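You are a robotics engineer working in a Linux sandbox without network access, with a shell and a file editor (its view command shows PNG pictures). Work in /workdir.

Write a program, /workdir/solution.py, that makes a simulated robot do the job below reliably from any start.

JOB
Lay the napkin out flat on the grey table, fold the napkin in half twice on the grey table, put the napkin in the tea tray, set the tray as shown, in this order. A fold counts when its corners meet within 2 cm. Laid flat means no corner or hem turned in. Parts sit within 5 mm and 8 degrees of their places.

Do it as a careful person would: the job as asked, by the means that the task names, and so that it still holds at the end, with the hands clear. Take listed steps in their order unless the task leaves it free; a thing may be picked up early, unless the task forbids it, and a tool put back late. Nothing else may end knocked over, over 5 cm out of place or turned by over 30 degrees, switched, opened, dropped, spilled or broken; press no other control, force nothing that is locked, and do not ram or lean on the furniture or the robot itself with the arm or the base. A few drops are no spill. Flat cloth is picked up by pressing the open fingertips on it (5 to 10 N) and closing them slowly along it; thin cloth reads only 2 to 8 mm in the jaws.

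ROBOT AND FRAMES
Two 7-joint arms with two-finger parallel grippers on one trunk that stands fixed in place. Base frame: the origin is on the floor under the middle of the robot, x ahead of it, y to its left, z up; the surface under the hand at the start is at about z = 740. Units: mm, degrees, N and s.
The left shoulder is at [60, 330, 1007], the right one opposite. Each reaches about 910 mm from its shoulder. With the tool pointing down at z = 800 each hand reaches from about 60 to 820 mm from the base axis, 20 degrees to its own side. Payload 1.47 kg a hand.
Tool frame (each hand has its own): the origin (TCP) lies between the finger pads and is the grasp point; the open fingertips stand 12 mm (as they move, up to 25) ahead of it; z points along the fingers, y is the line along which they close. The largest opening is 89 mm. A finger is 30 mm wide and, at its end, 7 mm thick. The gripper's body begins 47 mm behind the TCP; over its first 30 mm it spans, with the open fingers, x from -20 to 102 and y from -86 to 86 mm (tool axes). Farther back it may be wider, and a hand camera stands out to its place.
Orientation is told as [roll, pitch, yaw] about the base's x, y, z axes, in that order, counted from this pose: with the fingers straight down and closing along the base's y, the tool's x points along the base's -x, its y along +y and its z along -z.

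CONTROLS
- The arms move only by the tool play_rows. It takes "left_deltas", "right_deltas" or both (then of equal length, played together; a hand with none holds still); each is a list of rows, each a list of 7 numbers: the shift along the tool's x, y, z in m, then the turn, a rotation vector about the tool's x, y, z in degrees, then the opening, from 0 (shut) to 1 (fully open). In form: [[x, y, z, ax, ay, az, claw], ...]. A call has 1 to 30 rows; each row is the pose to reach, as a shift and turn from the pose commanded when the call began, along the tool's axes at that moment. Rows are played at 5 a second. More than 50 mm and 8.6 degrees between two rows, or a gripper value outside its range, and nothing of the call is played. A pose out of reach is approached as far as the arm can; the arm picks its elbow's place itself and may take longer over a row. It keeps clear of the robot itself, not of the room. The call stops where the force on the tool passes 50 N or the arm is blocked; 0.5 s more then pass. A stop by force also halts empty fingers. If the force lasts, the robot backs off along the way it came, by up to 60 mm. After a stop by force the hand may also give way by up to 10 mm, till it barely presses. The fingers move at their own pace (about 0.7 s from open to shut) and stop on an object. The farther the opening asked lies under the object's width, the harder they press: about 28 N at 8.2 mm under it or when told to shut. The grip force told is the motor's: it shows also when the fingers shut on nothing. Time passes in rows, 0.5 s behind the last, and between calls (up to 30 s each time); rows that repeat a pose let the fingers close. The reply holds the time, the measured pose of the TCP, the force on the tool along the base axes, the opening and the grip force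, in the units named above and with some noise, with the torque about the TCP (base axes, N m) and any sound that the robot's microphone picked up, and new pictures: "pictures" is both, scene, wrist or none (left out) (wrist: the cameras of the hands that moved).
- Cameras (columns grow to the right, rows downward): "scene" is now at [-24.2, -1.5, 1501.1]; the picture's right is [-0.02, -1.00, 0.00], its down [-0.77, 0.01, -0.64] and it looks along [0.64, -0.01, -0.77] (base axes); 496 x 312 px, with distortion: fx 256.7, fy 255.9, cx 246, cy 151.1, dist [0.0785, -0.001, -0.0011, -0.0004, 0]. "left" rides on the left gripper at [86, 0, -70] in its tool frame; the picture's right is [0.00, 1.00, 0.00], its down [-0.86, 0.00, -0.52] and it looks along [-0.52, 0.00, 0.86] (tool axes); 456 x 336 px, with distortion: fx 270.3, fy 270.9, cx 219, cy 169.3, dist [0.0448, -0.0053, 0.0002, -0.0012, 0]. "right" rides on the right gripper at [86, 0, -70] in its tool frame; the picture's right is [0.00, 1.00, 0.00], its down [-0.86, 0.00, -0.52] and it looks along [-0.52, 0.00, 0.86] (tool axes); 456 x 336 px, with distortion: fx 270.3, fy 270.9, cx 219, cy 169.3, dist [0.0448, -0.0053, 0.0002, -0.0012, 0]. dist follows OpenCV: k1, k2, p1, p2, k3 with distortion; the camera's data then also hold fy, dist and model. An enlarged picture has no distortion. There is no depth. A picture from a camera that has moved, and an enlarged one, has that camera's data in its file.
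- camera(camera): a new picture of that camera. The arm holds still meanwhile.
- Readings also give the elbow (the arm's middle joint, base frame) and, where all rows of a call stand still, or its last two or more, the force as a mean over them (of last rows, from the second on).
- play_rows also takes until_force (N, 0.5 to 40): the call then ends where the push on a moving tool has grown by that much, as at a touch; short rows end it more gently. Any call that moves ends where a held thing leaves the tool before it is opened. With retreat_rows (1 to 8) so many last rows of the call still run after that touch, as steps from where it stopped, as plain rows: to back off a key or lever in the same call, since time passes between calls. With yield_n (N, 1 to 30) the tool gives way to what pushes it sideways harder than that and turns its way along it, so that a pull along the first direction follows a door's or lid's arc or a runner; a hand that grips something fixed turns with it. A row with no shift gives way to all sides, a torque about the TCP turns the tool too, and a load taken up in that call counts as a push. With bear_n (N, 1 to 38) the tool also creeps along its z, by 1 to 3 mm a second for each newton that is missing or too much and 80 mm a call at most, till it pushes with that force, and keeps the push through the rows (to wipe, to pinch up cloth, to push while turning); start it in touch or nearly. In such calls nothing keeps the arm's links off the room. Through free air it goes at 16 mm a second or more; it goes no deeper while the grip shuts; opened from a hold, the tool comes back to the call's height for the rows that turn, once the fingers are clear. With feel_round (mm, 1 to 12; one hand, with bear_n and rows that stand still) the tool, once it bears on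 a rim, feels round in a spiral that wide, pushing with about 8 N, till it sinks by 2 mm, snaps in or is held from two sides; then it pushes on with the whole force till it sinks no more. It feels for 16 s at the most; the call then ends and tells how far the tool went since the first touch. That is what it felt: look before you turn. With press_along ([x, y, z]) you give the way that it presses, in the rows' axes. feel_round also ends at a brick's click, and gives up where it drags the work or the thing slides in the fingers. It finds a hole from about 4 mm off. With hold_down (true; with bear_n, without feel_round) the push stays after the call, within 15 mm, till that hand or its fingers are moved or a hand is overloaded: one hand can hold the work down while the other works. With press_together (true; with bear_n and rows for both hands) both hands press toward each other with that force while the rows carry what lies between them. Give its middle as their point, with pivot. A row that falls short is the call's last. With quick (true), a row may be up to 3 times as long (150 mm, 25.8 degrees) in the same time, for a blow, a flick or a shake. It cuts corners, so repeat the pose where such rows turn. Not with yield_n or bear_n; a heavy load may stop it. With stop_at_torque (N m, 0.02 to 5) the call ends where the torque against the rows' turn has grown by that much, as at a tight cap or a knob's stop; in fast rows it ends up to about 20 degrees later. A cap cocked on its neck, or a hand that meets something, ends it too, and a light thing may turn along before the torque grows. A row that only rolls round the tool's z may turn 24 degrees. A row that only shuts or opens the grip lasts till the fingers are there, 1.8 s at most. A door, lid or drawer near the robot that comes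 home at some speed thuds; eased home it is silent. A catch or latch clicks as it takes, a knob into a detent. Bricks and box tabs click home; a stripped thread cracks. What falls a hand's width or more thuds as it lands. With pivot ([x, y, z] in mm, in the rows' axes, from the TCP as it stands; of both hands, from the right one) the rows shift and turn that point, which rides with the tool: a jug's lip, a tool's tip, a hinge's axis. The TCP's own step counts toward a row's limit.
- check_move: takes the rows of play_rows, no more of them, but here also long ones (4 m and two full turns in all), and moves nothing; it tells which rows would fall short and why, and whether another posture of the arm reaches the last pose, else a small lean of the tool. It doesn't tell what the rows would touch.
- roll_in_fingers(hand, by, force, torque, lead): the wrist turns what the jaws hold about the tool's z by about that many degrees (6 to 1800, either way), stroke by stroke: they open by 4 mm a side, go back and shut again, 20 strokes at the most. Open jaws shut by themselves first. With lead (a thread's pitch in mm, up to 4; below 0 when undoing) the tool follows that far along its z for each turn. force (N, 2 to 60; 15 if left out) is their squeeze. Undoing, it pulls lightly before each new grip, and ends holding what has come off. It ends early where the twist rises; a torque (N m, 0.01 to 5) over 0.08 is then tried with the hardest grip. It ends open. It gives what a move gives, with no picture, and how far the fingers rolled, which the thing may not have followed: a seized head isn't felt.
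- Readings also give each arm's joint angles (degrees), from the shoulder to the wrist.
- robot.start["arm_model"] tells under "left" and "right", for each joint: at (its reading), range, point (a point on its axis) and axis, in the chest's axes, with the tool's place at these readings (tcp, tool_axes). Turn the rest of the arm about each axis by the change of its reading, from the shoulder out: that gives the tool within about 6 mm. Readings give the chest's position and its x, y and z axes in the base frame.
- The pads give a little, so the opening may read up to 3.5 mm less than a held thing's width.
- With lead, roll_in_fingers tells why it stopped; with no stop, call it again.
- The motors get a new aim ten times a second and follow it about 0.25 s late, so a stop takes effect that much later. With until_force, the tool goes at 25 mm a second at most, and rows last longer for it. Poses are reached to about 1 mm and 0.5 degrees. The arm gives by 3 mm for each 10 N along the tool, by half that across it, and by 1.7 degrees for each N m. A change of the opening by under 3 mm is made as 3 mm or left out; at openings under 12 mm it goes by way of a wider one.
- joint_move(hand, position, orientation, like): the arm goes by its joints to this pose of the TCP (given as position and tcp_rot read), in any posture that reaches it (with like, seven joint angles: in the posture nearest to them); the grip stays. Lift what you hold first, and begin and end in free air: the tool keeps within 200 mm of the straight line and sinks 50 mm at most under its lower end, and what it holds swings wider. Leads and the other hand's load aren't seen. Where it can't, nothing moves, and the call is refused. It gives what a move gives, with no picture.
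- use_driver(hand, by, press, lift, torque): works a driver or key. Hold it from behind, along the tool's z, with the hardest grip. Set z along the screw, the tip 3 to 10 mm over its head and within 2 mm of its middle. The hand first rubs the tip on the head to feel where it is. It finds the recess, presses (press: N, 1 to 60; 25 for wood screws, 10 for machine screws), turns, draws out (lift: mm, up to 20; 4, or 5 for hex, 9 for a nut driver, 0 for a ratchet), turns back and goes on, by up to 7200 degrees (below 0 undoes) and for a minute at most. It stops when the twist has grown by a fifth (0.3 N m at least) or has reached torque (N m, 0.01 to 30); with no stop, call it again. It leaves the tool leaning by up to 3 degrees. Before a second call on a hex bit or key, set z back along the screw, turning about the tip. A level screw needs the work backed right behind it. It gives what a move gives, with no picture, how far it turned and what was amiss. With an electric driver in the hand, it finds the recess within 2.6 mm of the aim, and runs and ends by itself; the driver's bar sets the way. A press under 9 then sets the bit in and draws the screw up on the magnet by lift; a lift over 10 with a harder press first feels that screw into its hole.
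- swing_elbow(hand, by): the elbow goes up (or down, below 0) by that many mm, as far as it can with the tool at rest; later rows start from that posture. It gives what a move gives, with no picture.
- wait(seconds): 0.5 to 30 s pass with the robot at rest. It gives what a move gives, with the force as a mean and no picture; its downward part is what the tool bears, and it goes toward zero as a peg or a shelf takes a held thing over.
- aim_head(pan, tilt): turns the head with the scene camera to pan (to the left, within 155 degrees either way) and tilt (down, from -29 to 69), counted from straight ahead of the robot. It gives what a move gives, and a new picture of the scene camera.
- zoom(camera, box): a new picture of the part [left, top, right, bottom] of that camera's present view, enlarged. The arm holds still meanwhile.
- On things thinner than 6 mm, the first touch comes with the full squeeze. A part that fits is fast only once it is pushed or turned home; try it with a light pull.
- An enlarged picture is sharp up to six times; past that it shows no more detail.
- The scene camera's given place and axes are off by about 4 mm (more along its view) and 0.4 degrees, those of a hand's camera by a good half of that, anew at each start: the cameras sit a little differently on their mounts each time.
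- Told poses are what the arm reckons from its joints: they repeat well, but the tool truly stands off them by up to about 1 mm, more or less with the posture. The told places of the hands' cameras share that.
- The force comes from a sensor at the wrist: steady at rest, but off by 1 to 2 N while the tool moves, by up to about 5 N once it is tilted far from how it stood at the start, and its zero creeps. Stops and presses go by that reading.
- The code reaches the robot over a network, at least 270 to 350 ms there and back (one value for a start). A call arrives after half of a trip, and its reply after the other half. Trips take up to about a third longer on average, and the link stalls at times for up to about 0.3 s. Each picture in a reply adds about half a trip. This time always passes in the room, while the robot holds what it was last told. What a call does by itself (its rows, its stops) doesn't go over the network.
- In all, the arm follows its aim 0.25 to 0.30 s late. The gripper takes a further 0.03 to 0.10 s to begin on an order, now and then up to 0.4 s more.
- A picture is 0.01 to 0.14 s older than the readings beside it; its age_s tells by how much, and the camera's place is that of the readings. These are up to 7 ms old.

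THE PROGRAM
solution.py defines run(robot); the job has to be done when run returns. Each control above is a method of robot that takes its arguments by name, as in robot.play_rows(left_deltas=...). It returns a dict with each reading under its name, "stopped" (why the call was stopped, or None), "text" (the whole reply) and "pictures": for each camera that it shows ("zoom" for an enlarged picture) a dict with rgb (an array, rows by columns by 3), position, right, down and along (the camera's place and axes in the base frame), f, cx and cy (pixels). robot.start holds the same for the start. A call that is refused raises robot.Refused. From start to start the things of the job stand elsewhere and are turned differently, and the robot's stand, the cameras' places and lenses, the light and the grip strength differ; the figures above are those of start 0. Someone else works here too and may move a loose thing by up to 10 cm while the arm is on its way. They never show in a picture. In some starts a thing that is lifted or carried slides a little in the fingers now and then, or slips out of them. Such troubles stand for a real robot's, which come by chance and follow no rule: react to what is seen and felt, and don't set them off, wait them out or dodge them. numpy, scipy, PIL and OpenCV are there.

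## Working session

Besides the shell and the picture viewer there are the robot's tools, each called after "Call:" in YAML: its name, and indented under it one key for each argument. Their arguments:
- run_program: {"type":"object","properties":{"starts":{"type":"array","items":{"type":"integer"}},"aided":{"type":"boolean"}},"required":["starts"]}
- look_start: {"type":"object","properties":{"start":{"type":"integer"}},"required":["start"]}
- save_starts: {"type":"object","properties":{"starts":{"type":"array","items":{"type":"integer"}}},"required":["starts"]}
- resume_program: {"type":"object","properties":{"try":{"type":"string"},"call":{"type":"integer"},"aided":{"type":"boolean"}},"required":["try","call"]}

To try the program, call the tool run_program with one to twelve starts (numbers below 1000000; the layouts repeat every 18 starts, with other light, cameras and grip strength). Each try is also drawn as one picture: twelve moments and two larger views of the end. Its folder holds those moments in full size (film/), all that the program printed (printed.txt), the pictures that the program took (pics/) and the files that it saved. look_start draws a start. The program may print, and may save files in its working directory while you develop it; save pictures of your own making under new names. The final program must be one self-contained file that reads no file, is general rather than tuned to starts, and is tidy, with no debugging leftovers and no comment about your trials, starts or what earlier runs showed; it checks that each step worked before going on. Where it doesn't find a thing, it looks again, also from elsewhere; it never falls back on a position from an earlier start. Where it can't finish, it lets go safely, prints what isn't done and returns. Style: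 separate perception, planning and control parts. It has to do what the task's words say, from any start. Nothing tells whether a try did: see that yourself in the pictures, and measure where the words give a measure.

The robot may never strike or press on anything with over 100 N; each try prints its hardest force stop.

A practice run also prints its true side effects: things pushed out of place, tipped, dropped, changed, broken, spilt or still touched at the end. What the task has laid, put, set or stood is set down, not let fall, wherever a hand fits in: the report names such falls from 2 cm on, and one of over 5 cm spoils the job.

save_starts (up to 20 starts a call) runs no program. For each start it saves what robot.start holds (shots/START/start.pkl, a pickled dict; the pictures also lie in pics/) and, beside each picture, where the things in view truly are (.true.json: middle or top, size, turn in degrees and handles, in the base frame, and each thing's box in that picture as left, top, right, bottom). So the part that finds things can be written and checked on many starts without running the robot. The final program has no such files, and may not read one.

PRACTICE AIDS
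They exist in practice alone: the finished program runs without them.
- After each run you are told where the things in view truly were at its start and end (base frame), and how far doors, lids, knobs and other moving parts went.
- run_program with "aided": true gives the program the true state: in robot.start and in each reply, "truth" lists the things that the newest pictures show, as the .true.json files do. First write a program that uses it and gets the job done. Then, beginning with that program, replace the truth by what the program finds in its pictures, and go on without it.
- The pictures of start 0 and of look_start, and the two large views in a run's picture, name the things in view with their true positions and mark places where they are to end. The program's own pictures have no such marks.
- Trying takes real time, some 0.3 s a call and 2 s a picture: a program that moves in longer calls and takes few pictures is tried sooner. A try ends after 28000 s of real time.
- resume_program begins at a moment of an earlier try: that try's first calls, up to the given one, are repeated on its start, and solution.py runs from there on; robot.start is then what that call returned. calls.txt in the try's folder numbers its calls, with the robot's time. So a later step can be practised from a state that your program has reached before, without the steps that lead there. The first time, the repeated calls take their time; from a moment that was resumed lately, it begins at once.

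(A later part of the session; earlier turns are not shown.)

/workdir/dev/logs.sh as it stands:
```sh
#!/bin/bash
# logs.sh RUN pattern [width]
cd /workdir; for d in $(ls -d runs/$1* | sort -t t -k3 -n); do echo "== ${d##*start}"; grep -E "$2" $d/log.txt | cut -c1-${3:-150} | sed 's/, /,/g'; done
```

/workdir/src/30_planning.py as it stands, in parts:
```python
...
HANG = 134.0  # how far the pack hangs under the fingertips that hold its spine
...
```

Call:
run_program:
  starts: [162,163,164,165,166,167,170,172,175,177,178,179]
  aided: true

```text
start 162: the program ran to its end; ended at 302 s after 130 calls; force stops 0; side effects: none; picture: runs/051_start162/film.png
truly, at the start (base frame, mm): napkin middle [649.0, 396.0, 759.0], its own corners [[604.0, 395.0, 742.0], [635.0, 484.0, 752.0], [712.0, 349.0, 785.0], [630.0, 299.0, 741.0]], 28% lying open; grey table top [750.0, -35.0, 740.0], turned 90.0 degrees; tea tray top [669.0, -277.0, 745.0], turned -94.0 degrees; tea tray middle [672.0, -228.0, 749.0], turned -94.0 degrees; red saucer middle [492.0, -37.0, 756.0], turned -118.0 degrees; green tea beaker middle [492.0, -218.0, 774.0], turned -90.0 degrees; red saucer middle [492.0, -146.0, 756.0], turned -90.0 degrees; green tea beaker middle [492.0, -286.0, 774.0], turned -90.0 degrees; copper tea caddy middle [492.0, -354.0, 779.0], turned -90.0 degrees; cup board middle [492.0, -210.0, 744.0], turned -90.0 degrees
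truly, at the end (base frame, mm): napkin middle [552.0, 490.0, 742.0], its own corners [[552.0, 390.0, 742.0], [550.0, 394.0, 744.0], [553.0, 392.0, 741.0], [554.0, 390.0, 742.0]], 27% lying open; grey table top [750.0, -35.0, 740.0], turned 90.0 degrees; tea tray top [669.0, -277.0, 745.0], turned -94.0 degrees; tea tray middle [672.0, -228.0, 749.0], turned -94.0 degrees; red saucer middle [492.0, -37.0, 756.0], turned -118.0 degrees; green tea beaker middle [492.0, -218.0, 774.0], turned -90.0 degrees; red saucer middle [492.0, -146.0, 756.0], turned -90.0 degrees; green tea beaker middle [492.0, -286.0, 774.0], turned -90.0 degrees; copper tea caddy middle [492.0, -354.0, 779.0], turned -90.0 degrees; cup board middle [492.0, -210.0, 744.0], turned -90.0 degrees
truly, parts that move: green mailer left front ear turns from 90 (shut) to 0 (open) degrees: -0 at the start, -0 to -0 on the way, -0 at the end
EXC

start 163: the program ran to its end; ended at 314 s after 131 calls; force stops 0; side effects: none; picture: runs/051_start163/film.png
truly, at the start (base frame, mm): napkin middle [562.0, 254.0, 758.0], its own corners [[488.0, 255.0, 741.0], [553.0, 337.0, 747.0], [694.0, 296.0, 741.0], [535.0, 155.0, 741.0]], 33% lying open; grey table top [700.0, -185.0, 740.0], turned 90.0 degrees; tea tray top [642.0, -423.0, 745.0], turned -92.0 degrees; tea tray middle [644.0, -373.0, 749.0], turned -92.0 degrees; red saucer middle [443.0, -207.0, 756.0], turned -89.0 degrees; green tea beaker middle [446.0, -355.0, 774.0], turned -89.0 degrees; red saucer middle [445.0, -283.0, 756.0], turned -89.0 degrees; green tea beaker middle [447.0, -423.0, 774.0], turned -89.0 degrees; copper tea caddy middle [456.0, -546.0, 774.0], turned 178.0 degrees
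truly, at the end (base frame, mm): napkin middle [625.0, -411.0, 747.0], its own corners [[688.0, -489.0, 746.0], [688.0, -482.0, 746.0], [686.0, -489.0, 748.0], [687.0, -492.0, 747.0]], 26% lying open; grey table top [700.0, -185.0, 740.0], turned 90.0 degrees; tea tray top [642.0, -423.0, 745.0], turned -92.0 degrees; tea tray middle [644.0, -373.0, 749.0], turned -92.0 degrees; red saucer middle [443.0, -207.0, 756.0], turned -89.0 degrees; green tea beaker middle [446.0, -355.0, 774.0], turned -89.0 degrees; red saucer middle [445.0, -283.0, 756.0], turned -89.0 degrees; green tea beaker middle [447.0, -423.0, 774.0], turned -89.0 degrees; copper tea caddy middle [456.0, -546.0, 774.0], turned 178.0 degrees; cup board middle [446.0, -347.0, 744.0], turned -89.0 degrees

start 164: the program ran to its end; ended at 318 s after 133 calls; force stops 0; side effects: none; picture: runs/051_start164/film.png
truly, at the start (base frame, mm): napkin middle [491.0, 306.0, 759.0], its own corners [[437.0, 329.0, 741.0], [508.0, 400.0, 746.0], [609.0, 294.0, 745.0], [447.0, 232.0, 743.0]], 34% lying open; grey table top [650.0, -185.0, 740.0], turned 90.0 degrees; tea tray top [599.0, -429.0, 745.0], turned -93.0 degrees; tea tray middle [602.0, -379.0, 749.0], turned -93.0 degrees; red saucer middle [407.0, -182.0, 755.0], turned -28.0 degrees; green tea beaker middle [392.0, -368.0, 774.0], turned -90.0 degrees; red saucer middle [392.0, -296.0, 756.0], turned -90.0 degrees; green tea beaker middle [401.0, -592.0, 765.0], turned -126.0 degrees; copper tea caddy middle [392.0, -504.0, 779.0], turned -90.0 degrees; cup board middle [392.0, -360.0, 744.0], turned -90.0 degrees; tea tray leaflet middle [844.0, -131.0, 873.0], turned -89.0 degrees
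truly, at the end (base frame, mm): napkin middle [596.0, -426.0, 748.0], its own corners [[649.0, -510.0, 750.0], [649.0, -504.0, 746.0], [660.0, -501.0, 752.0], [651.0, -511.0, 752.0]], 27% lying open; grey table top [650.0, -185.0, 740.0], turned 90.0 degrees; tea tray top [599.0, -429.0, 745.0], turned -93.0 degrees; tea tray middle [602.0, -379.0, 749.0], turned -93.0 degrees; red saucer middle [407.0, -182.0, 755.0], turned -28.0 degrees; green tea beaker middle [392.0, -368.0, 774.0], turned -90.0 degrees; red saucer middle [392.0, -296.0, 756.0], turned -90.0 degrees; green tea beaker middle [401.0, -592.0, 765.0], turned -126.0 degrees; copper tea caddy middle [392.0, -504.0, 779.0], turned -90.0 degrees; cup board middle [392.0, -360.0, 744.0], turned -90.0 degrees; tea tray leaflet middle [844.0, -131.0, 873.0], turned -89.0 degrees

start 165: the program ran to its end; ended at 347 s after 145 calls; force stops 0; side effects: none; picture: runs/051_start165/film.png
truly, at the start (base frame, mm): napkin middle [423.0, 373.0, 759.0], its own corners [[384.0, 388.0, 741.0], [456.0, 447.0, 746.0], [547.0, 358.0, 755.0], [359.0, 281.0, 741.0]], 33% lying open; grey table top [600.0, -85.0, 740.0], turned 90.0 degrees; tea tray top [528.0, -315.0, 745.0], turned -90.0 degrees; tea tray middle [528.0, -265.0, 749.0], turned -90.0 degrees; red saucer middle [530.0, -32.0, 747.0], turned -64.0 degrees; green tea beaker middle [342.0, -268.0, 774.0], turned -90.0 degrees; red saucer middle [342.0, -196.0, 756.0], turned -90.0 degrees; green tea beaker middle [360.0, -370.0, 774.0], turned 72.0 degrees; copper tea caddy middle [386.0, -475.0, 770.0], turned 126.0 degrees; cup board middle [342.0, -260.0, 744.0], turned -90.0 degrees; tea tray leaflet middle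 [793.0, 39.0, 873.0], turned -94.0 degrees
truly, at the end (base frame, mm): napkin middle [501.0, -316.0, 752.0], its own corners [[556.0, -405.0, 750.0], [541.0, -399.0, 747.0], [587.0, -375.0, 746.0], [556.0, -393.0, 748.0]], 27% lying open; grey table top [600.0, -85.0, 740.0], turned 90.0 degrees; tea tray top [528.0, -315.0, 745.0], turned -90.0 degrees; tea tray middle [528.0, -265.0, 749.0], turned -90.0 degrees; red saucer middle [530.0, -32.0, 747.0], turned -64.0 degrees; green tea beaker middle [342.0, -268.0, 774.0], turned -90.0 degrees; red saucer middle [342.0, -196.0, 756.0], turned -90.0 degrees; green tea beaker middle [360.0, -370.0, 774.0], turned 72.0 degrees; copper tea caddy middle [386.0, -475.0, 770.0], turned 126.0 degrees; cup board middle [342.0, -260.0, 744.0], turned -90.0 degrees

start 166: the program ran to its end; ended at 317 s after 131 calls; force stops 0; side effects: none; picture: runs/051_start166/film.png
truly, at the start (base frame, mm): napkin middle [588.0, 355.0, 759.0], its own corners [[508.0, 356.0, 741.0], [582.0, 435.0, 751.0], [721.0, 398.0, 741.0], [540.0, 274.0, 742.0]], 32% lying open; grey table top [700.0, -85.0, 740.0], turned 90.0 degrees; tea tray top [625.0, -358.0, 745.0], turned -88.0 degrees; tea tray middle [624.0, -308.0, 749.0], turned -88.0 degrees; red saucer middle [458.0, -86.0, 756.0], turned -73.0 degrees; green tea beaker middle [442.0, -268.0, 774.0], turned -90.0 degrees; red saucer middle [442.0, -196.0, 756.0], turned -90.0 degrees; green tea beaker middle [442.0, -336.0, 774.0], turned -90.0 degrees; copper tea caddy middle [442.0, -404.0, 779.0], turned -90.0 degrees; cup board middle [442.0, -260.0, 744.0], turned -90.0 degrees
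truly, at the end (base frame, mm): napkin middle [622.0, -358.0, 747.0], its own corners [[681.0, -439.0, 746.0], [676.0, -436.0, 746.0], [688.0, -432.0, 748.0], [682.0, -440.0, 748.0]], 27% lying open; grey table top [700.0, -85.0, 740.0], turned 90.0 degrees; tea tray top [625.0, -358.0, 745.0], turned -88.0 degrees; tea tray middle [624.0, -308.0, 749.0], turned -88.0 degrees; red saucer middle [458.0, -86.0, 756.0], turned -73.0 degrees; green tea beaker middle [442.0, -268.0, 774.0], turned -90.0 degrees; red saucer middle [442.0, -196.0, 756.0], turned -90.0 degrees; green tea beaker middle [442.0, -336.0, 774.0], turned -90.0 degrees; copper tea caddy middle [442.0, -404.0, 779.0], turned -90.0 degrees; cup board middle [442.0, -260.0, 744.0], turned -90.0 degrees

start 167: the program ran to its end; ended at 258 s after 104 calls; force stops 0; side effects: none; picture: runs/051_start167/film.png
truly, at the start (base frame, mm): napkin middle [630.0, 164.0, 759.0], its own corners [[588.0, 214.0, 750.0], [688.0, 228.0, 746.0], [744.0, 110.0, 741.0], [573.0, 102.0, 743.0]], 33% lying open; grey table top [750.0, -235.0, 740.0], turned 90.0 degrees; tea tray top [684.0, -476.0, 745.0], turned -91.0 degrees; tea tray middle [684.0, -426.0, 749.0], turned -91.0 degrees; red saucer middle [502.0, -143.0, 747.0], turned -31.0 degrees; green tea beaker middle [492.0, -418.0, 774.0], turned -90.0 degrees; red saucer middle [492.0, -346.0, 756.0], turned -90.0 degrees; green tea beaker middle [503.0, -503.0, 774.0], turned -147.0 degrees; copper tea caddy middle [510.0, -636.0, 770.0], turned 136.0 degrees; cup board middle [492.0, -410.0, 744.0], turned -90.0 degrees
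truly, at the end (base frame, mm): napkin middle [666.0, -480.0, 747.0], its own corners [[723.0, -563.0, 748.0], [723.0, -554.0, 746.0], [726.0, -559.0, 749.0], [722.0, -564.0, 749.0]], 27% lying open; grey table top [750.0, -235.0, 740.0], turned 90.0 degrees; tea tray top [684.0, -476.0, 745.0], turned -91.0 degrees; tea tray middle [684.0, -426.0, 749.0], turned -91.0 degrees; red saucer middle [502.0, -143.0, 747.0], turned -31.0 degrees; green tea beaker middle [492.0, -418.0, 774.0], turned -90.0 degrees; red saucer middle [492.0, -346.0, 756.0], turned -90.0 degrees; green tea beaker middle [503.0, -503.0, 774.0], turned -147.0 degrees; copper tea caddy middle [510.0, -636.0, 770.0], turned 136.0 degrees; cup board middle [492.0, -410.0, 744.0], turned -90.0 degrees

start 170: the program ran to its end; ended at 233 s after 102 calls; force stops 0; side effects: none; picture: runs/051_start170/film.png
truly, at the start (base frame, mm): napkin middle [606.0, 389.0, 758.0], its own corners [[557.0, 414.0, 741.0], [623.0, 482.0, 755.0], [736.0, 383.0, 741.0], [553.0, 331.0, 741.0]], 33% lying open; grey table top [800.0, -85.0, 740.0], turned 90.0 degrees; tea tray top [740.0, -330.0, 745.0], turned -95.0 degrees; tea tray middle [744.0, -280.0, 749.0], turned -95.0 degrees; red saucer middle [606.0, -27.0, 747.0], turned 66.0 degrees; green tea beaker middle [542.0, -281.0, 774.0], turned -89.0 degrees; red saucer middle [542.0, -209.0, 756.0], turned -89.0 degrees; green tea beaker middle [543.0, -349.0, 774.0], turned -89.0 degrees; copper tea caddy middle [557.0, -503.0, 762.0], turned -177.0 degrees; cup board middle [542.0, -273.0, 744.0], turned -89.0 degrees
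truly, at the end (base frame, mm): napkin middle [597.0, 439.0, 743.0], its own corners [[598.0, 338.0, 746.0], [599.0, 340.0, 746.0], [594.0, 346.0, 741.0], [598.0, 341.0, 744.0]], 26% lying open; grey table top [800.0, -85.0, 740.0], turned 90.0 degrees; tea tray top [740.0, -330.0, 745.0], turned -95.0 degrees; tea tray middle [744.0, -280.0, 749.0], turned -95.0 degrees; red saucer middle [606.0, -27.0, 747.0], turned 66.0 degrees; green tea beaker middle [542.0, -281.0, 774.0], turned -89.0 degrees; red saucer middle [542.0, -209.0, 756.0], turned -89.0 degrees; green tea beaker middle [543.0, -349.0, 774.0], turned -89.0 degrees; copper tea caddy middle [557.0, -503.0, 762.0], turned -177.0 degrees; cup board middle [542.0, -273.0, 744.0], turned -89.0 degrees
truly, parts that move: green mailer left front ear turns from 90 (shut) to 0 (open) degrees: -0 at the start, -0 to -0 on the way, -0 at the end
EXC

start 172: the program ran to its end; ended at 338 s after 145 calls; force stops 0; side effects: none; picture: runs/051_start172/film.png
truly, at the start (base frame, mm): napkin middle [531.0, 195.0, 758.0], its own corners [[509.0, 224.0, 741.0], [587.0, 261.0, 759.0], [638.0, 106.0, 741.0], [457.0, 156.0, 742.0]], 34% lying open; grey table top [650.0, -235.0, 740.0], turned 90.0 degrees; tea tray top [604.0, -490.0, 745.0], turned -90.0 degrees; tea tray middle [605.0, -440.0, 749.0], turned -90.0 degrees; red saucer middle [407.0, -214.0, 752.0], turned 100.0 degrees; green tea beaker middle [392.0, -418.0, 774.0], turned -90.0 degrees; red saucer middle [392.0, -346.0, 756.0], turned -90.0 degrees; green tea beaker middle [415.0, -486.0, 774.0], turned -94.0 degrees; copper tea caddy middle [430.0, -632.0, 770.0], turned -152.0 degrees; cup board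 middle [392.0, -410.0, 744.0], turned -90.0 degrees
truly, at the end (base frame, mm): napkin middle [593.0, -483.0, 754.0], its own corners [[655.0, -562.0, 746.0], [617.0, -563.0, 746.0], [677.0, -542.0, 750.0], [662.0, -556.0, 757.0]], 25% lying open; grey table top [650.0, -235.0, 740.0], turned 90.0 degrees; tea tray top [604.0, -490.0, 745.0], turned -90.0 degrees; tea tray middle [605.0, -440.0, 749.0], turned -90.0 degrees; red saucer middle [407.0, -214.0, 752.0], turned 100.0 degrees; green tea beaker middle [392.0, -418.0, 774.0], turned -90.0 degrees; red saucer middle [392.0, -346.0, 756.0], turned -90.0 degrees; green tea beaker middle [415.0, -486.0, 774.0], turned -94.0 degrees; copper tea caddy middle [430.0, -632.0, 770.0], turned -152.0 degrees; cup board middle [392.0, -410.0, 744.0], turned -90.0 degrees

start 175: the program ran to its end; ended at 334 s after 143 calls; force stops 0; side effects: none; picture: runs/051_start175/film.png
truly, at the start (base frame, mm): napkin middle [653.0, 408.0, 758.0], its own corners [[547.0, 418.0, 741.0], [652.0, 494.0, 745.0], [792.0, 414.0, 741.0], [610.0, 330.0, 741.0]], 35% lying open; grey table top [750.0, -35.0, 740.0], turned 90.0 degrees; tea tray top [678.0, -306.0, 745.0], turned -97.0 degrees; tea tray middle [684.0, -256.0, 749.0], turned -97.0 degrees; red saucer middle [492.0, -70.0, 756.0], turned -90.0 degrees; green tea beaker middle [492.0, -218.0, 774.0], turned -90.0 degrees; red saucer middle [492.0, -146.0, 756.0], turned -90.0 degrees; green tea beaker middle [499.0, -433.0, 765.0], turned -7.0 degrees; copper tea caddy middle [501.0, -327.0, 779.0], turned 18.0 degrees; cup board middle [492.0, -210.0, 744.0], turned -90.0 degrees
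truly, at the end (base frame, mm): napkin middle [549.0, 488.0, 742.0], its own corners [[550.0, 390.0, 745.0], [549.0, 392.0, 748.0], [548.0, 391.0, 741.0], [551.0, 389.0, 741.0]], 26% lying open; grey table top [750.0, -35.0, 740.0], turned 90.0 degrees; tea tray top [678.0, -306.0, 745.0], turned -97.0 degrees; tea tray middle [684.0, -256.0, 749.0], turned -97.0 degrees; red saucer middle [492.0, -70.0, 756.0], turned -90.0 degrees; green tea beaker middle [492.0, -218.0, 774.0], turned -90.0 degrees; red saucer middle [492.0, -146.0, 756.0], turned -90.0 degrees; green tea beaker middle [499.0, -433.0, 765.0], turned -7.0 degrees; copper tea caddy middle [501.0, -327.0, 779.0], turned 18.0 degrees; cup board middle [492.0, -210.0, 744.0], turned -90.0 degrees
truly, parts that move: green mailer left front ear turns from 90 (shut) to 0 (open) degrees: -0 at the start, -0 to -0 on the way, -0 at the end; green mailer front wall turns from 90 (shut) to 0 (open) degrees: -0 at the start, -0 to -0 on the way, -0 at the end
EXC

start 177: the program ran to its end; ended at 305 s after 125 calls; force stops 0; side effects: none; picture: runs/051_start177/film.png
truly, at the start (base frame, mm): napkin middle [566.0, 354.0, 758.0], its own corners [[534.0, 374.0, 741.0], [585.0, 439.0, 748.0], [691.0, 336.0, 741.0], [519.0, 277.0, 741.0]], 33% lying open; grey table top [650.0, -85.0, 740.0], turned 90.0 degrees; tea tray top [598.0, -349.0, 745.0], turned -88.0 degrees; tea tray middle [596.0, -299.0, 749.0], turned -88.0 degrees; red saucer middle [406.0, -66.0, 752.0], turned 90.0 degrees; green tea beaker middle [408.0, -279.0, 774.0], turned -156.0 degrees; red saucer middle [396.0, -193.0, 756.0], turned -91.0 degrees; green tea beaker middle [416.0, -488.0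, 765.0], turned 171.0 degrees; copper tea caddy middle [408.0, -416.0, 779.0], turned 85.0 degrees; cup board middle [395.0, -257.0, 744.0], turned -91.0 degrees
truly, at the end (base frame, mm): napkin middle [569.0, -352.0, 749.0], its own corners [[632.0, -431.0, 747.0], [622.0, -426.0, 746.0], [641.0, -422.0, 754.0], [635.0, -424.0, 746.0]], 26% lying open; grey table top [650.0, -85.0, 740.0], turned 90.0 degrees; tea tray top [598.0, -349.0, 745.0], turned -88.0 degrees; tea tray middle [596.0, -299.0, 749.0], turned -88.0 degrees; red saucer middle [406.0, -66.0, 752.0], turned 90.0 degrees; green tea beaker middle [408.0, -279.0, 774.0], turned -156.0 degrees; red saucer middle [396.0, -193.0, 756.0], turned -91.0 degrees; green tea beaker middle [416.0, -488.0, 765.0], turned 171.0 degrees; copper tea caddy middle [408.0, -416.0, 779.0], turned 85.0 degrees; cup board middle [395.0, -257.0, 744.0], turned -91.0 degrees

start 178: the program ran to its end; ended at 332 s after 141 calls; force stops 0; side effects: none; picture: runs/051_start178/film.png
truly, at the start (base frame, mm): napkin middle [506.0, 260.0, 761.0], its own corners [[472.0, 281.0, 744.0], [554.0, 331.0, 760.0], [616.0, 215.0, 742.0], [450.0, 187.0, 741.0]], 30% lying open; grey table top [650.0, -185.0, 740.0], turned 90.0 degrees; tea tray top [605.0, -416.0, 745.0], turned -85.0 degrees; tea tray middle [601.0, -366.0, 749.0], turned -85.0 degrees; red saucer middle [462.0, -110.0, 747.0], turned 64.0 degrees; green tea beaker middle [392.0, -368.0, 774.0], turned -90.0 degrees; red saucer middle [392.0, -296.0, 756.0], turned -90.0 degrees; green tea beaker middle [392.0, -436.0, 774.0], turned -90.0 degrees; copper tea caddy middle [419.0, -591.0, 762.0], turned -7.0 degrees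; cup board middle [392.0, -360.0, 744.0], turned -90.0 degrees; tea tray leaflet middle [848.0, -84.0, 873.0], turned -88.0 degrees
truly, at the end (base frame, mm): napkin middle [603.0, -409.0, 747.0], its own corners [[667.0, -487.0, 747.0], [671.0, -478.0, 746.0], [674.0, -478.0, 749.0], [665.0, -487.0, 748.0]], 27% lying open; grey table top [650.0, -185.0, 740.0], turned 90.0 degrees; tea tray top [605.0, -416.0, 745.0], turned -85.0 degrees; tea tray middle [601.0, -366.0, 749.0], turned -85.0 degrees; red saucer middle [462.0, -110.0, 747.0], turned 64.0 degrees; green tea beaker middle [392.0, -368.0, 774.0], turned -90.0 degrees; red saucer middle [392.0, -296.0, 756.0], turned -90.0 degrees; green tea beaker middle [392.0, -436.0, 774.0], turned -90.0 degrees; copper tea caddy middle [419.0, -591.0, 762.0], turned -7.0 degrees; cup board middle [392.0, -360.0, 744.0], turned -90.0 degrees

start 179: the program ran to its end; ended at 1032 s after 485 calls; force stops 0; side effects: none; picture: runs/051_start179/film.png
truly, at the start (base frame, mm): napkin middle [499.0, 337.0, 754.0], its own corners [[441.0, 355.0, 741.0], [552.0, 410.0, 742.0], [627.0, 275.0, 741.0], [452.0, 267.0, 749.0]], 38% lying open; grey table top [600.0, -135.0, 740.0], turned 90.0 degrees; tea tray top [562.0, -386.0, 745.0], turned -89.0 degrees; tea tray middle [562.0, -336.0, 749.0], turned -89.0 degrees; red saucer middle [348.0, -123.0, 753.0], turned -103.0 degrees; green tea beaker middle [342.0, -318.0, 774.0], turned -90.0 degrees; red saucer middle [342.0, -246.0, 756.0], turned -90.0 degrees; green tea beaker middle [342.0, -386.0, 774.0], turned -90.0 degrees; copper tea caddy middle [367.0, -539.0, 762.0], turned 5.0 degrees; cup board middle [342.0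, -310.0, 744.0], turned -90.0 degrees
truly, at the end (base frame, mm): napkin middle [541.0, -383.0, 748.0], its own corners [[603.0, -462.0, 746.0], [603.0, -457.0, 746.0], [602.0, -462.0, 748.0], [602.0, -464.0, 747.0]], 26% lying open; grey table top [600.0, -135.0, 740.0], turned 90.0 degrees; tea tray top [562.0, -386.0, 745.0], turned -89.0 degrees; tea tray middle [562.0, -336.0, 749.0], turned -89.0 degrees; red saucer middle [348.0, -123.0, 753.0], turned -103.0 degrees; green tea beaker middle [342.0, -318.0, 774.0], turned -90.0 degrees; red saucer middle [342.0, -246.0, 756.0], turned -90.0 degrees; green tea beaker middle [342.0, -386.0, 774.0], turned -90.0 degrees; copper tea caddy middle [367.0, -539.0, 762.0], turned 5.0 degrees; cup board middle [342.0, -310.0, 744.0], turned -90.0 degrees
```

```bash
cd /workdir; cat > dev/sum.sh <<'E'
bash /workdir/dev/logs.sh $1 "${2:-^ASYM|^GAPS|^HANG|Failed|Slipped|Error|NOTE|^FLAT}" 135 | grep -v "raise " | tr '\n' ';' | sed 's/;==/\n==/g; s/  */ /g; s/ w [0-9. ]*;/;/g; s/\. / /g; s/\.\]/]/g' | cut -c1-600
E
bash dev/sum.sh 051
```

```text
== 162;FLAT 82 [290 295 295 295] [5 1 1 1];ASYM 94 true [-0 1] seen [2,9];GAPS1 [5.4 2.2] [[-2,0,5],[0,-2,1]];GAPS2 4.5 [[-2,0,1],[-1,2,3],[0,0,0],[-1,-2,1]];NOTE 130 left hand out of reach,approached as far as the arm can: row 5 (row 5: the arm is stretched; short by 23.0 mm and 3.0 degrees;<run_path>.Failed: a place is out of reach
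== 163;FLAT 68 [288 291 291 294] [ 1 1 1 10];ASYM 80 true [-1 -2] seen [0,1];GAPS1 [4.5 8.7] [[-2,-4,0],[1,-5,7]];GAPS2 9.9 [[2,-9,2],[3,-9,3],[0,0,0],[-1,-6,2]];HANG [[49,-6,-122],[47,1,-116],[47,-16,-117],[48,-10,-120]];GAPS3 10.1 [[0,0,0],[0,7,0],[-2,0,2],[-1,-3,1]]
== 164;FLAT 70 [289 292 291 296] [4 1 1 1];ASYM 82 true [ 0 -1] seen [0,4];GAPS1 [6 8.1] [[-2,-4,4],[1,-8,1]];GAPS2 9.0 [[0,-2,2],[1,-5,5],[0,0,0],[0,-9,0]];HANG [[51,-14,-130],[48,5,-126],[56,-34,-120],[47,-31,-129]];GAPS3 14.4 [[0,-6,4],[0,0,0],[11,3,6],[2,-7,6]]
== 165;FLAT 82 [292 295 293 294] [5 1 1 5];ASYM 94 true [-3 -3] seen [3,6];GAPS1 [6.4 4.6] [[-2,-1,6],[-1,-2,4]];GAPS2 7.1 [[1,-7,1],[3,-5,2],[0,0,0],[-1,-3,2]];HANG [[20,-18,-146],[0,3,-145],[53,-13,-115],[20,-14,-134]];GAPS3 51.9 [[-31,-30,4],[-46,-24,1],[0,0,0],[-31,-18,2]]
== 166;FLAT 68 [290 291 293 294] [1 2 1 1];ASYM 80 true [1 1] seen [-3,7];GAPS1 [3.2 6.3] [[-1,-3,0],[0,-6,2]];GAPS2 6.2 [[-2,-1,2],[-3,-1,4],[0,0,0],[-1,-6,1]];HANG [[47,-2,-140],[39,10,-138],[55,-16,-132],[49,-13,-140]];GAPS3 12.8 [[0,0,0],[-5,3,0],[7,7,2],[1,-1,2]]
== 167;FLAT 41 [288 289 294 289] [16 1 1 1];ASYM 53 true [1 1] seen [-2,3];GAPS1 [16.8 2.4] [[5,0,16],[1,2,1]];GAPS2 11.6 [[-1,0,1],[-2,7,9],[0,0,0],[0,2,0]];HANG [[36,-13,-135],[30,4,-131],[33,-17,-133],[31,-18,-137]];GAPS3 10.5 [[0,-9,2],[0,0,0],[3,-5,3],[-1,-10,3]]
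== 170;FLAT 54 [293 288 289 290] [3 1 1 8];ASYM 66 true [-2 -0] seen [0,5];GAPS1 [4.7 8.1] [[-3,-2,3],[1,-4,7]];GAPS2 9.6 [[-2,-8,5],[0,-7,6],[0,0,0],[-1,-6,4]];NOTE 102 left hand out of reach,approached as far as the arm can: row 5 (row 5: the arm is stretched; short by 12.0 mm and 1.0 degrees;<run_path>.Failed: a place is out of reach
== 172;FLAT 82 [289 293 296 291] [7 1 1 1];ASYM 94 true [-6 2] seen [-1,6];GAPS1 [22.7 8 ] [[-21,-7,5],[0,-8,0]];GAPS2 26.2 [[2,-7,3],[21,-12,10],[0,0,0],[0,-8,0]];HANG [[42,15,-129],[12,-4,-135],[70,-7,-113],[55,-8,-125]];GAPS3 63.7 [[0,0,0],[-38,-1,0],[22,20,4],[7,6,11]]
== 175;FLAT 62 [292 294 293 292] [1 1 1 1];ASYM 74 true [-0 5] seen [2,16];ASYM 107 true [-1 4] seen [2,14];GAPS1 [2.4 3.2] [[-2,-1,1],[3,-1,0]];GAPS2 7.3 [[1,-2,4],[1,-1,7],[0,0,0],[1,-3,0]];NOTE 143 left hand out of reach,approached as far as the arm can: row 5 (row 5: the arm is stretched; short by 23.0 mm and 3.0 degrees;<run_path>.Failed: a place is out of reach
== 177;FLAT 62 [294 294 287 281] [ 1 1 1 11];ASYM 74 true [-0 6] seen [1,-5];GAPS1 [ 5.1 15.8] [[-3,-4,1],[9,7,11]];GAPS2 16.4 [[3,-6,15],[5,-7,14],[0,0,0],[10,6,11]];HANG [[37,-2,-133],[19,12,-131],[44,-21,-124],[37,-12,-123]];GAPS3 21.0 [[10,-5,1],[0,0,0],[19,4,8],[13,2,0]]
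== 178;FLAT 78 [290 293 289 293] [ 3 1 1 11];ASYM 90 true [1 4] seen [5,9];GAPS1 [ 5.7 12.2] [[-1,-4,4],[7,0,10]];GAPS2 10.3 [[0,-3,6],[0,-5,9],[0,0,0],[4,-4,6]];HANG [[51,-1,-136],[55,7,-128],[56,-19,-124],[48,-10,-133]];GAPS3 12.8 [[-4,-9,1],[0,0,0],[3,0,3],[-6,-9,2]]
== 179;FLAT 422 [293 294 293 291] [1 2 1 1];ASYM 434 true [2 0] seen [-3,1];GAPS1 [2.4 2 ] [[1,-2,1],[0,-2,0]];GAPS2 8.8 [[3,-6,1],[2,-7,5],[0,0,0],[-1,-4,1]];HANG [[44,-2,-130],[41,4,-127],[37,-30,-127],[38,-29,-128]];GAPS3 7.1 [[0,0,0],[0,5,0],[-1,0,2],[-1,-2,1]];
```

```bash
cd /workdir && wc -l src/*.py dev/*.py && cat src/00_head.py src/10_geometry.py src/20_pictures.py
```

```text
   37 src/00_head.py
  128 src/10_geometry.py
  130 src/20_pictures.py
  178 src/22_napkin.py
  182 src/24_tea_set.py
  110 src/30_planning.py
   36 src/32_tea_plan.py
  134 src/40_control.py
  255 src/50_napkin_steps.py
  178 src/52_tray_steps.py
   14 dev/at.py
  205 dev/base.py
   60 dev/e030.py
   24 dev/e1.py
   24 dev/e_full.py
   12 dev/e_tray.py
    9 dev/edit.py
   10 dev/ends.py
   12 dev/heaps.py
   87 dev/hooks.py
   13 dev/ik.py
   10 dev/lib.py
   16 dev/looks.py
   15 dev/mont.py
    6 dev/pics.py
    6 dev/trials.py
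    5 dev/zooms.py
 1896 total
"""Lay a napkin flat, fold it twice, put it in the tea tray and set the tray.

Parts: geometry, perception, planning, control, and the steps of the job.
Lengths are in mm, angles in degrees, places in the robot's base frame.
"""
from collections import namedtuple
from contextlib import suppress
from functools import partial

import cv2
import numpy as np
from scipy import ndimage, optimize
from scipy.spatial.transform import Rotation

HANDS = ("left", "right")
SIDE = {"left": 1, "right": -1}
SHOULDER = {"left": np.array([60.0, 330.0, 1007.0]), "right": np.array([60.0, -330.0, 1007.0])}
HAND_CAMERA = np.array([86.0, 0.0, -70.0])  # in the tool's frame
CAMERA_SLANT = 31.0                         # between the hand camera's view and the fingers
FULL_OPEN = 88.8
TABLE = 740.0                               # height of the table's top
NAPKIN = 294.0                              # side of the napkin
STRIPE = 6.0                                # width of its white stripes, one of which lies along a hem
STRIPE_PITCH = NAPKIN / 10
CORNERS = np.array([(1, 1), (-1, 1), (-1, -1), (1, -1)])
TRAY_SIZE = (230.0, 320.0)
TRAY_FLOOR = 5.0                            # over the table


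class Failed(Exception):
    """A step of the job could not be done."""


class Slipped(Failed):
    """What a hand held has left it."""


# ----------------------------------------------------------------------------
# Geometry
#
# A pose is an array [x, y, z, heading, lean_x, lean_y, opening]. The heading is the
# side on which the hand's camera sits, the lean is the way the fingers point away
# from straight down. Poses of this form can be blended linearly.
# ----------------------------------------------------------------------------

def unit(degrees):
    return np.array([np.cos(np.radians(degrees)), np.sin(np.radians(degrees))])


def azimuth(v):
    return float(np.degrees(np.arctan2(v[1], v[0])))


def wrap(degrees, around=0.0):
    return (degrees - around + 180.0) % 360.0 - 180.0 + around


def distance(a, b):
    return float(np.linalg.norm(np.asarray(a, float) - b))


def leaning(lean):
    return Rotation.from_rotvec([lean[1], -lean[0], 0.0], degrees=True)


def tool_axes(heading, lean):
    """The tool's x, y and z as the columns of a matrix."""
    turn = leaning(lean) * Rotation.from_euler("z", heading, degrees=True)
    return turn.as_matrix() @ np.diag([1.0, -1.0, -1.0])


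def axes_of(pose):
    return tool_axes(pose[3], pose[4:6])


def heading_and_lean(axes):
    along = axes[:, 2]
    lean = np.degrees(np.arctan2(np.hypot(*along[:2]), -along[2])) * unit(azimuth(along))
    return azimuth(leaning(lean).inv().apply(axes[:, 0])), lean


def finger_length(opening):
    """How far the fingertips stand ahead of the TCP: the fingers swing on links."""
    return np.sqrt(62.0 ** 2 - ((opening - 13.0) / 2) ** 2) - 36.8


def tcp_at(point, heading, lean=(0, 0), opening=0.0):
    return np.array([*point, heading, *lean, opening], float)


def pinch_at(point, heading, lean=(0, 0), opening=0.0):
    """The pose in which the fingertips, once shut, meet at the point."""
    return tcp_at(point - tool_axes(heading, lean)[:, 2] * finger_length(0.0), heading, lean, opening)


def tips_at(point, heading, lean=(0, 0), opening=0.0):
    """The pose with the fingertips on either side of the point, their lowest edge at its height."""
    axes = tool_axes(heading, lean)
    tcp = point - axes[:, 2] * finger_length(opening)
    tcp[2] += 13.0 * abs(axes[2, 0]) + (opening / 2 + 5.0) * abs(axes[2, 1])
    return tcp_at(tcp, heading, lean, opening)


def lower_finger_at(point, heading, lean, opening):
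    """The pose of a leaning tool with the inner edge of its lower fingertip at the point."""
    axes = tool_axes(heading, lean)
    upward = axes[:, 1] * np.sign(axes[2, 1])
    return tcp_at(point + upward * opening / 2 - axes[:, 2] * finger_length(opening), heading, lean, opening)


def camera_at(point, heading):
    """The pose in which the hand's camera is at the point and looks straight down."""
    lean = CAMERA_SLANT * unit(heading)
    return tcp_at(point - tool_axes(heading, lean) @ HAND_CAMERA, heading, lean, FULL_OPEN)


def over_table(xy, height):
    return np.array([xy[0], xy[1], TABLE + height])


def shifted(pose, by):
    return pose + np.r_[by, 0, 0, 0, 0]


def opened(pose, opening):
    return np.r_[pose[:6], opening]


def lean_to_reach(hand, point, spare=15.0):
    """The least lean, away from the shoulder, with which the fingertips reach the point."""
    out = point[:2] - SHOULDER[hand][:2]
    for degrees in range(61):
        cos, sin = unit(degrees)
        wrist = (np.hypot(*out) - 76 * cos - 272 * sin, point[2] + 272 * cos - 76 * sin - SHOULDER[hand][2])
        if np.hypot(*wrist) < 648.0 - spare:
            break
    return degrees * unit(azimuth(out))


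def arm_span(hand, pose):
    """How far the wrist is from the shoulder: the arm works well between 250 and 620."""
    along = axes_of(pose)[:, 2]
    wrist = pose[:3] - 247 * along - SHOULDER[hand]
    aside = np.linalg.norm(np.cross(wrist, along))
    return float(np.hypot(wrist @ along, aside - 76))


def hand_balls(pose):
    """Centres and radii of balls that wrap the fingers, the gripper, its camera and the wrist."""
    half = pose[6] / 2
    balls = [(92, 0, -78, 26), (62, 0, -110, 16), (-55, 0, -150, 25), (0, 0, -170, 48), (0, 0, -220, 52),
             (0, 0, -265, 55)]
    for side in (-1, 1):
        balls += [(0, side * (half + 4), 8, 18), (0, side * (half + 22), -40, 26), (0, side * 28, -80, 42),
                  (0, side * 28, -125, 42)]
    balls = np.array(balls, float)
    return pose[:3] + balls[:, :3] @ axes_of(pose).T, balls[:, 3]


def gap_between(pose, other):
    (centres, radii), (other_centres, other_radii) = hand_balls(pose), hand_balls(other)
    spans = np.linalg.norm(centres[:, None] - other_centres[None], axis=2)
    return float((spans - radii[:, None] - other_radii[None]).min())


# ----------------------------------------------------------------------------
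# Perception: pictures and the table
# ----------------------------------------------------------------------------

def project(picture, points):
    """Pixel places of points given in the base frame."""
    rays = np.asarray(points, float) - picture["position"]
    depth = np.maximum(rays @ picture["along"], 1e-3)
    x, y = rays @ picture["right"] / depth, rays @ picture["down"] / depth
    k1, k2, p1, p2, k3 = picture.get("dist", (0,) * 5)
    r2 = np.minimum(x * x + y * y, 4.0)
    gain = 1 + r2 * (k1 + r2 * (k2 + r2 * k3))
    x, y = (x * gain + 2 * p1 * x * y + p2 * (r2 + 2 * x * x), y * gain + p1 * (r2 + 2 * y * y) + 2 * p2 * x * y)
    return np.stack([picture["cx"] + picture["f"] * x, picture["cy"] + picture.get("fy", picture["f"]) * y], -1)


def sample(image, pixels):
    """The image's values at any array of pixel places."""
    coordinates = [pixels[..., 1], pixels[..., 0]]
    if image.ndim == 2:
        return ndimage.map_coordinates(image, coordinates, output=float, order=1, mode="nearest")
    return np.stack([sample(image[..., k], pixels) for k in range(image.shape[2])], -1)


def tones(rgb):
    """Logarithms of brightness, red over green and green over blue: shade shifts only the first."""
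    red, green, blue = np.moveaxis(np.log(np.asarray(rgb, np.float32) + 4), -1, 0)
    return np.stack([green, red - green, green - blue], -1)


def disc(radius):
    return cv2.getStructuringElement(cv2.MORPH_ELLIPSE, (2 * int(radius) + 1,) * 2)


def grown(mask, by):
    """The mask grown, or shrunk for a negative number, by so many pixels."""
    return (cv2.dilate if by > 0 else cv2.erode)(mask.astype(np.uint8), disc(abs(by))) > 0


def blobs(mask, least_area=1):
    """The mask's connected pieces, the largest first."""
    count, labels, stats, _ = cv2.connectedComponentsWithStats(mask.astype(np.uint8))
    areas = stats[:, cv2.CC_STAT_AREA]
    return [labels == k for k in sorted(range(1, count), key=lambda k: -areas[k]) if areas[k] >= least_area]


def fit_line(along, across, tolerance):
    """Offset and slope of the line through most of the points, and the share of them on it."""
    slopes = np.linspace(-0.12, 0.12, 49)
    misses = [np.median(abs(across - s * along - np.median(across - s * along))) for s in slopes]
    slope = slopes[int(np.argmin(misses))]
    offset = np.median(across - slope * along)
    for _ in range(3):
        near = abs(across - offset - slope * along) < tolerance
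        if near.sum() > 5:
            slope, offset = np.polyfit(along[near], across[near], 1)
    return offset, slope, near.mean()


class TopView:
    """A picture redrawn as if from straight above: columns run along x, rows along y."""

    def __init__(self, picture, centre, half, scale=1.0, height=TABLE, fingers=False):
        self.picture, self.scale, self.height = picture, scale, height
        self.origin = np.asarray(centre[:2], float) - half
        steps = np.arange(0, 2 * half, scale)
        self.x, self.y = np.meshgrid(self.origin[0] + steps, self.origin[1] + steps)
        pixels = project(picture, np.stack([self.x, self.y, np.full_like(self.x, height)], -1)).astype(np.float32)
        column, row = pixels[..., 0], pixels[..., 1]
        rows, columns = picture["rgb"].shape[:2]
        self.seen = (column > 1) & (column < columns - 2) & (row > 1) & (row < rows - 2)
        self.rgb = cv2.remap(picture["rgb"], column, row, cv2.INTER_CUBIC, borderMode=cv2.BORDER_REPLICATE)
        self.tones = tones(cv2.GaussianBlur(self.rgb.astype(np.float32), (0, 0), 0.8))
        if fingers:
            beside = (row > 0.6 * rows) & (abs(column - picture["cx"]) > 0.16 * columns)
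            black = (self.tones[..., 0] < np.median(self.tones[..., 0][self.seen]) - 0.6) & (self.tones[..., 1] < 0.25)
            self.seen &= ~grown(beside & black, 5 / scale)

    def place(self, pixels):
        return self.origin + np.asarray(pixels, float) * self.scale

    def pixel(self, places):
        return (np.asarray(places, float) - self.origin) / self.scale

    def at(self, image, places):
        return sample(image, self.pixel(places))

    def places(self, mask):
        return np.stack([self.x[mask], self.y[mask]], 1)


class Edge(namedtuple("Edge", "offset slope")):
    """An edge of the table: x as a function of y for the near one, y of x for the left one."""

    def __call__(self, along):
        return self.offset + self.slope * along


def find_edge(view, inside, hidden, side):
    """The first long straight step in colour, going from a point on the table to its near or left side."""
    arrange = (lambda a: a[:, ::-1]) if side == "near" else (lambda a: np.swapaxes(a, 0, 1))
    outward, along = (view.x, view.y) if side == "near" else (view.y, view.x)
    start = inside[0 if side == "near" else 1]
    outward, along = arrange(outward)[0], arrange(along)[:, 0]
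    colours = ndimage.gaussian_filter(arrange(view.tones) * [1.0, 2.0, 2.0], (2, 0, 0))
    step = np.linalg.norm(ndimage.gaussian_filter1d(colours, 1.5, axis=1, order=1), axis=2) / view.scale
    usable = arrange(grown(view.seen, -4) & ~grown(hidden, 14 / view.scale))
    strong = ndimage.maximum_filter1d(step > 0.035, 5, axis=1) & usable
    first = int(np.argmin(abs(outward - start)))
    rows = np.arange(len(along))
    best = []
    for slope in np.linspace(-0.1, 0.1, 21):
        columns = np.arange(len(outward))[None] + np.round(slope * (rows - rows.mean())).astype(int)[:, None]
        columns = np.clip(columns, 0, len(outward) - 1)
        hits = strong[rows[:, None], columns].sum(0) * view.scale
        room = usable[rows[:, None], columns].sum(0) * view.scale
        best += [(k, hits[k], columns[:, k]) for k in np.flatnonzero((hits > 120) & (hits > 0.55 * room)) if k > first]
    if not best:
        return None
    nearest = min(k for k, _, _ in best)
    line = max((c for c in best if c[0] < nearest + 16 / view.scale), key=lambda c: c[1])[2]
    points = []
    for row in np.flatnonzero(strong[rows, line]):
        window = np.arange(max(line[row] - 5, 0), min(line[row] + 6, len(outward)))
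        weights = np.maximum(step[row, window] - 0.6 * step[row, window].max(), 0)
        points.append((along[row], np.average(outward[window], weights=weights + 1e-9)))
    offset, slope, _ = fit_line(*np.transpose(points), 1.5)
    return Edge(offset, slope)
```

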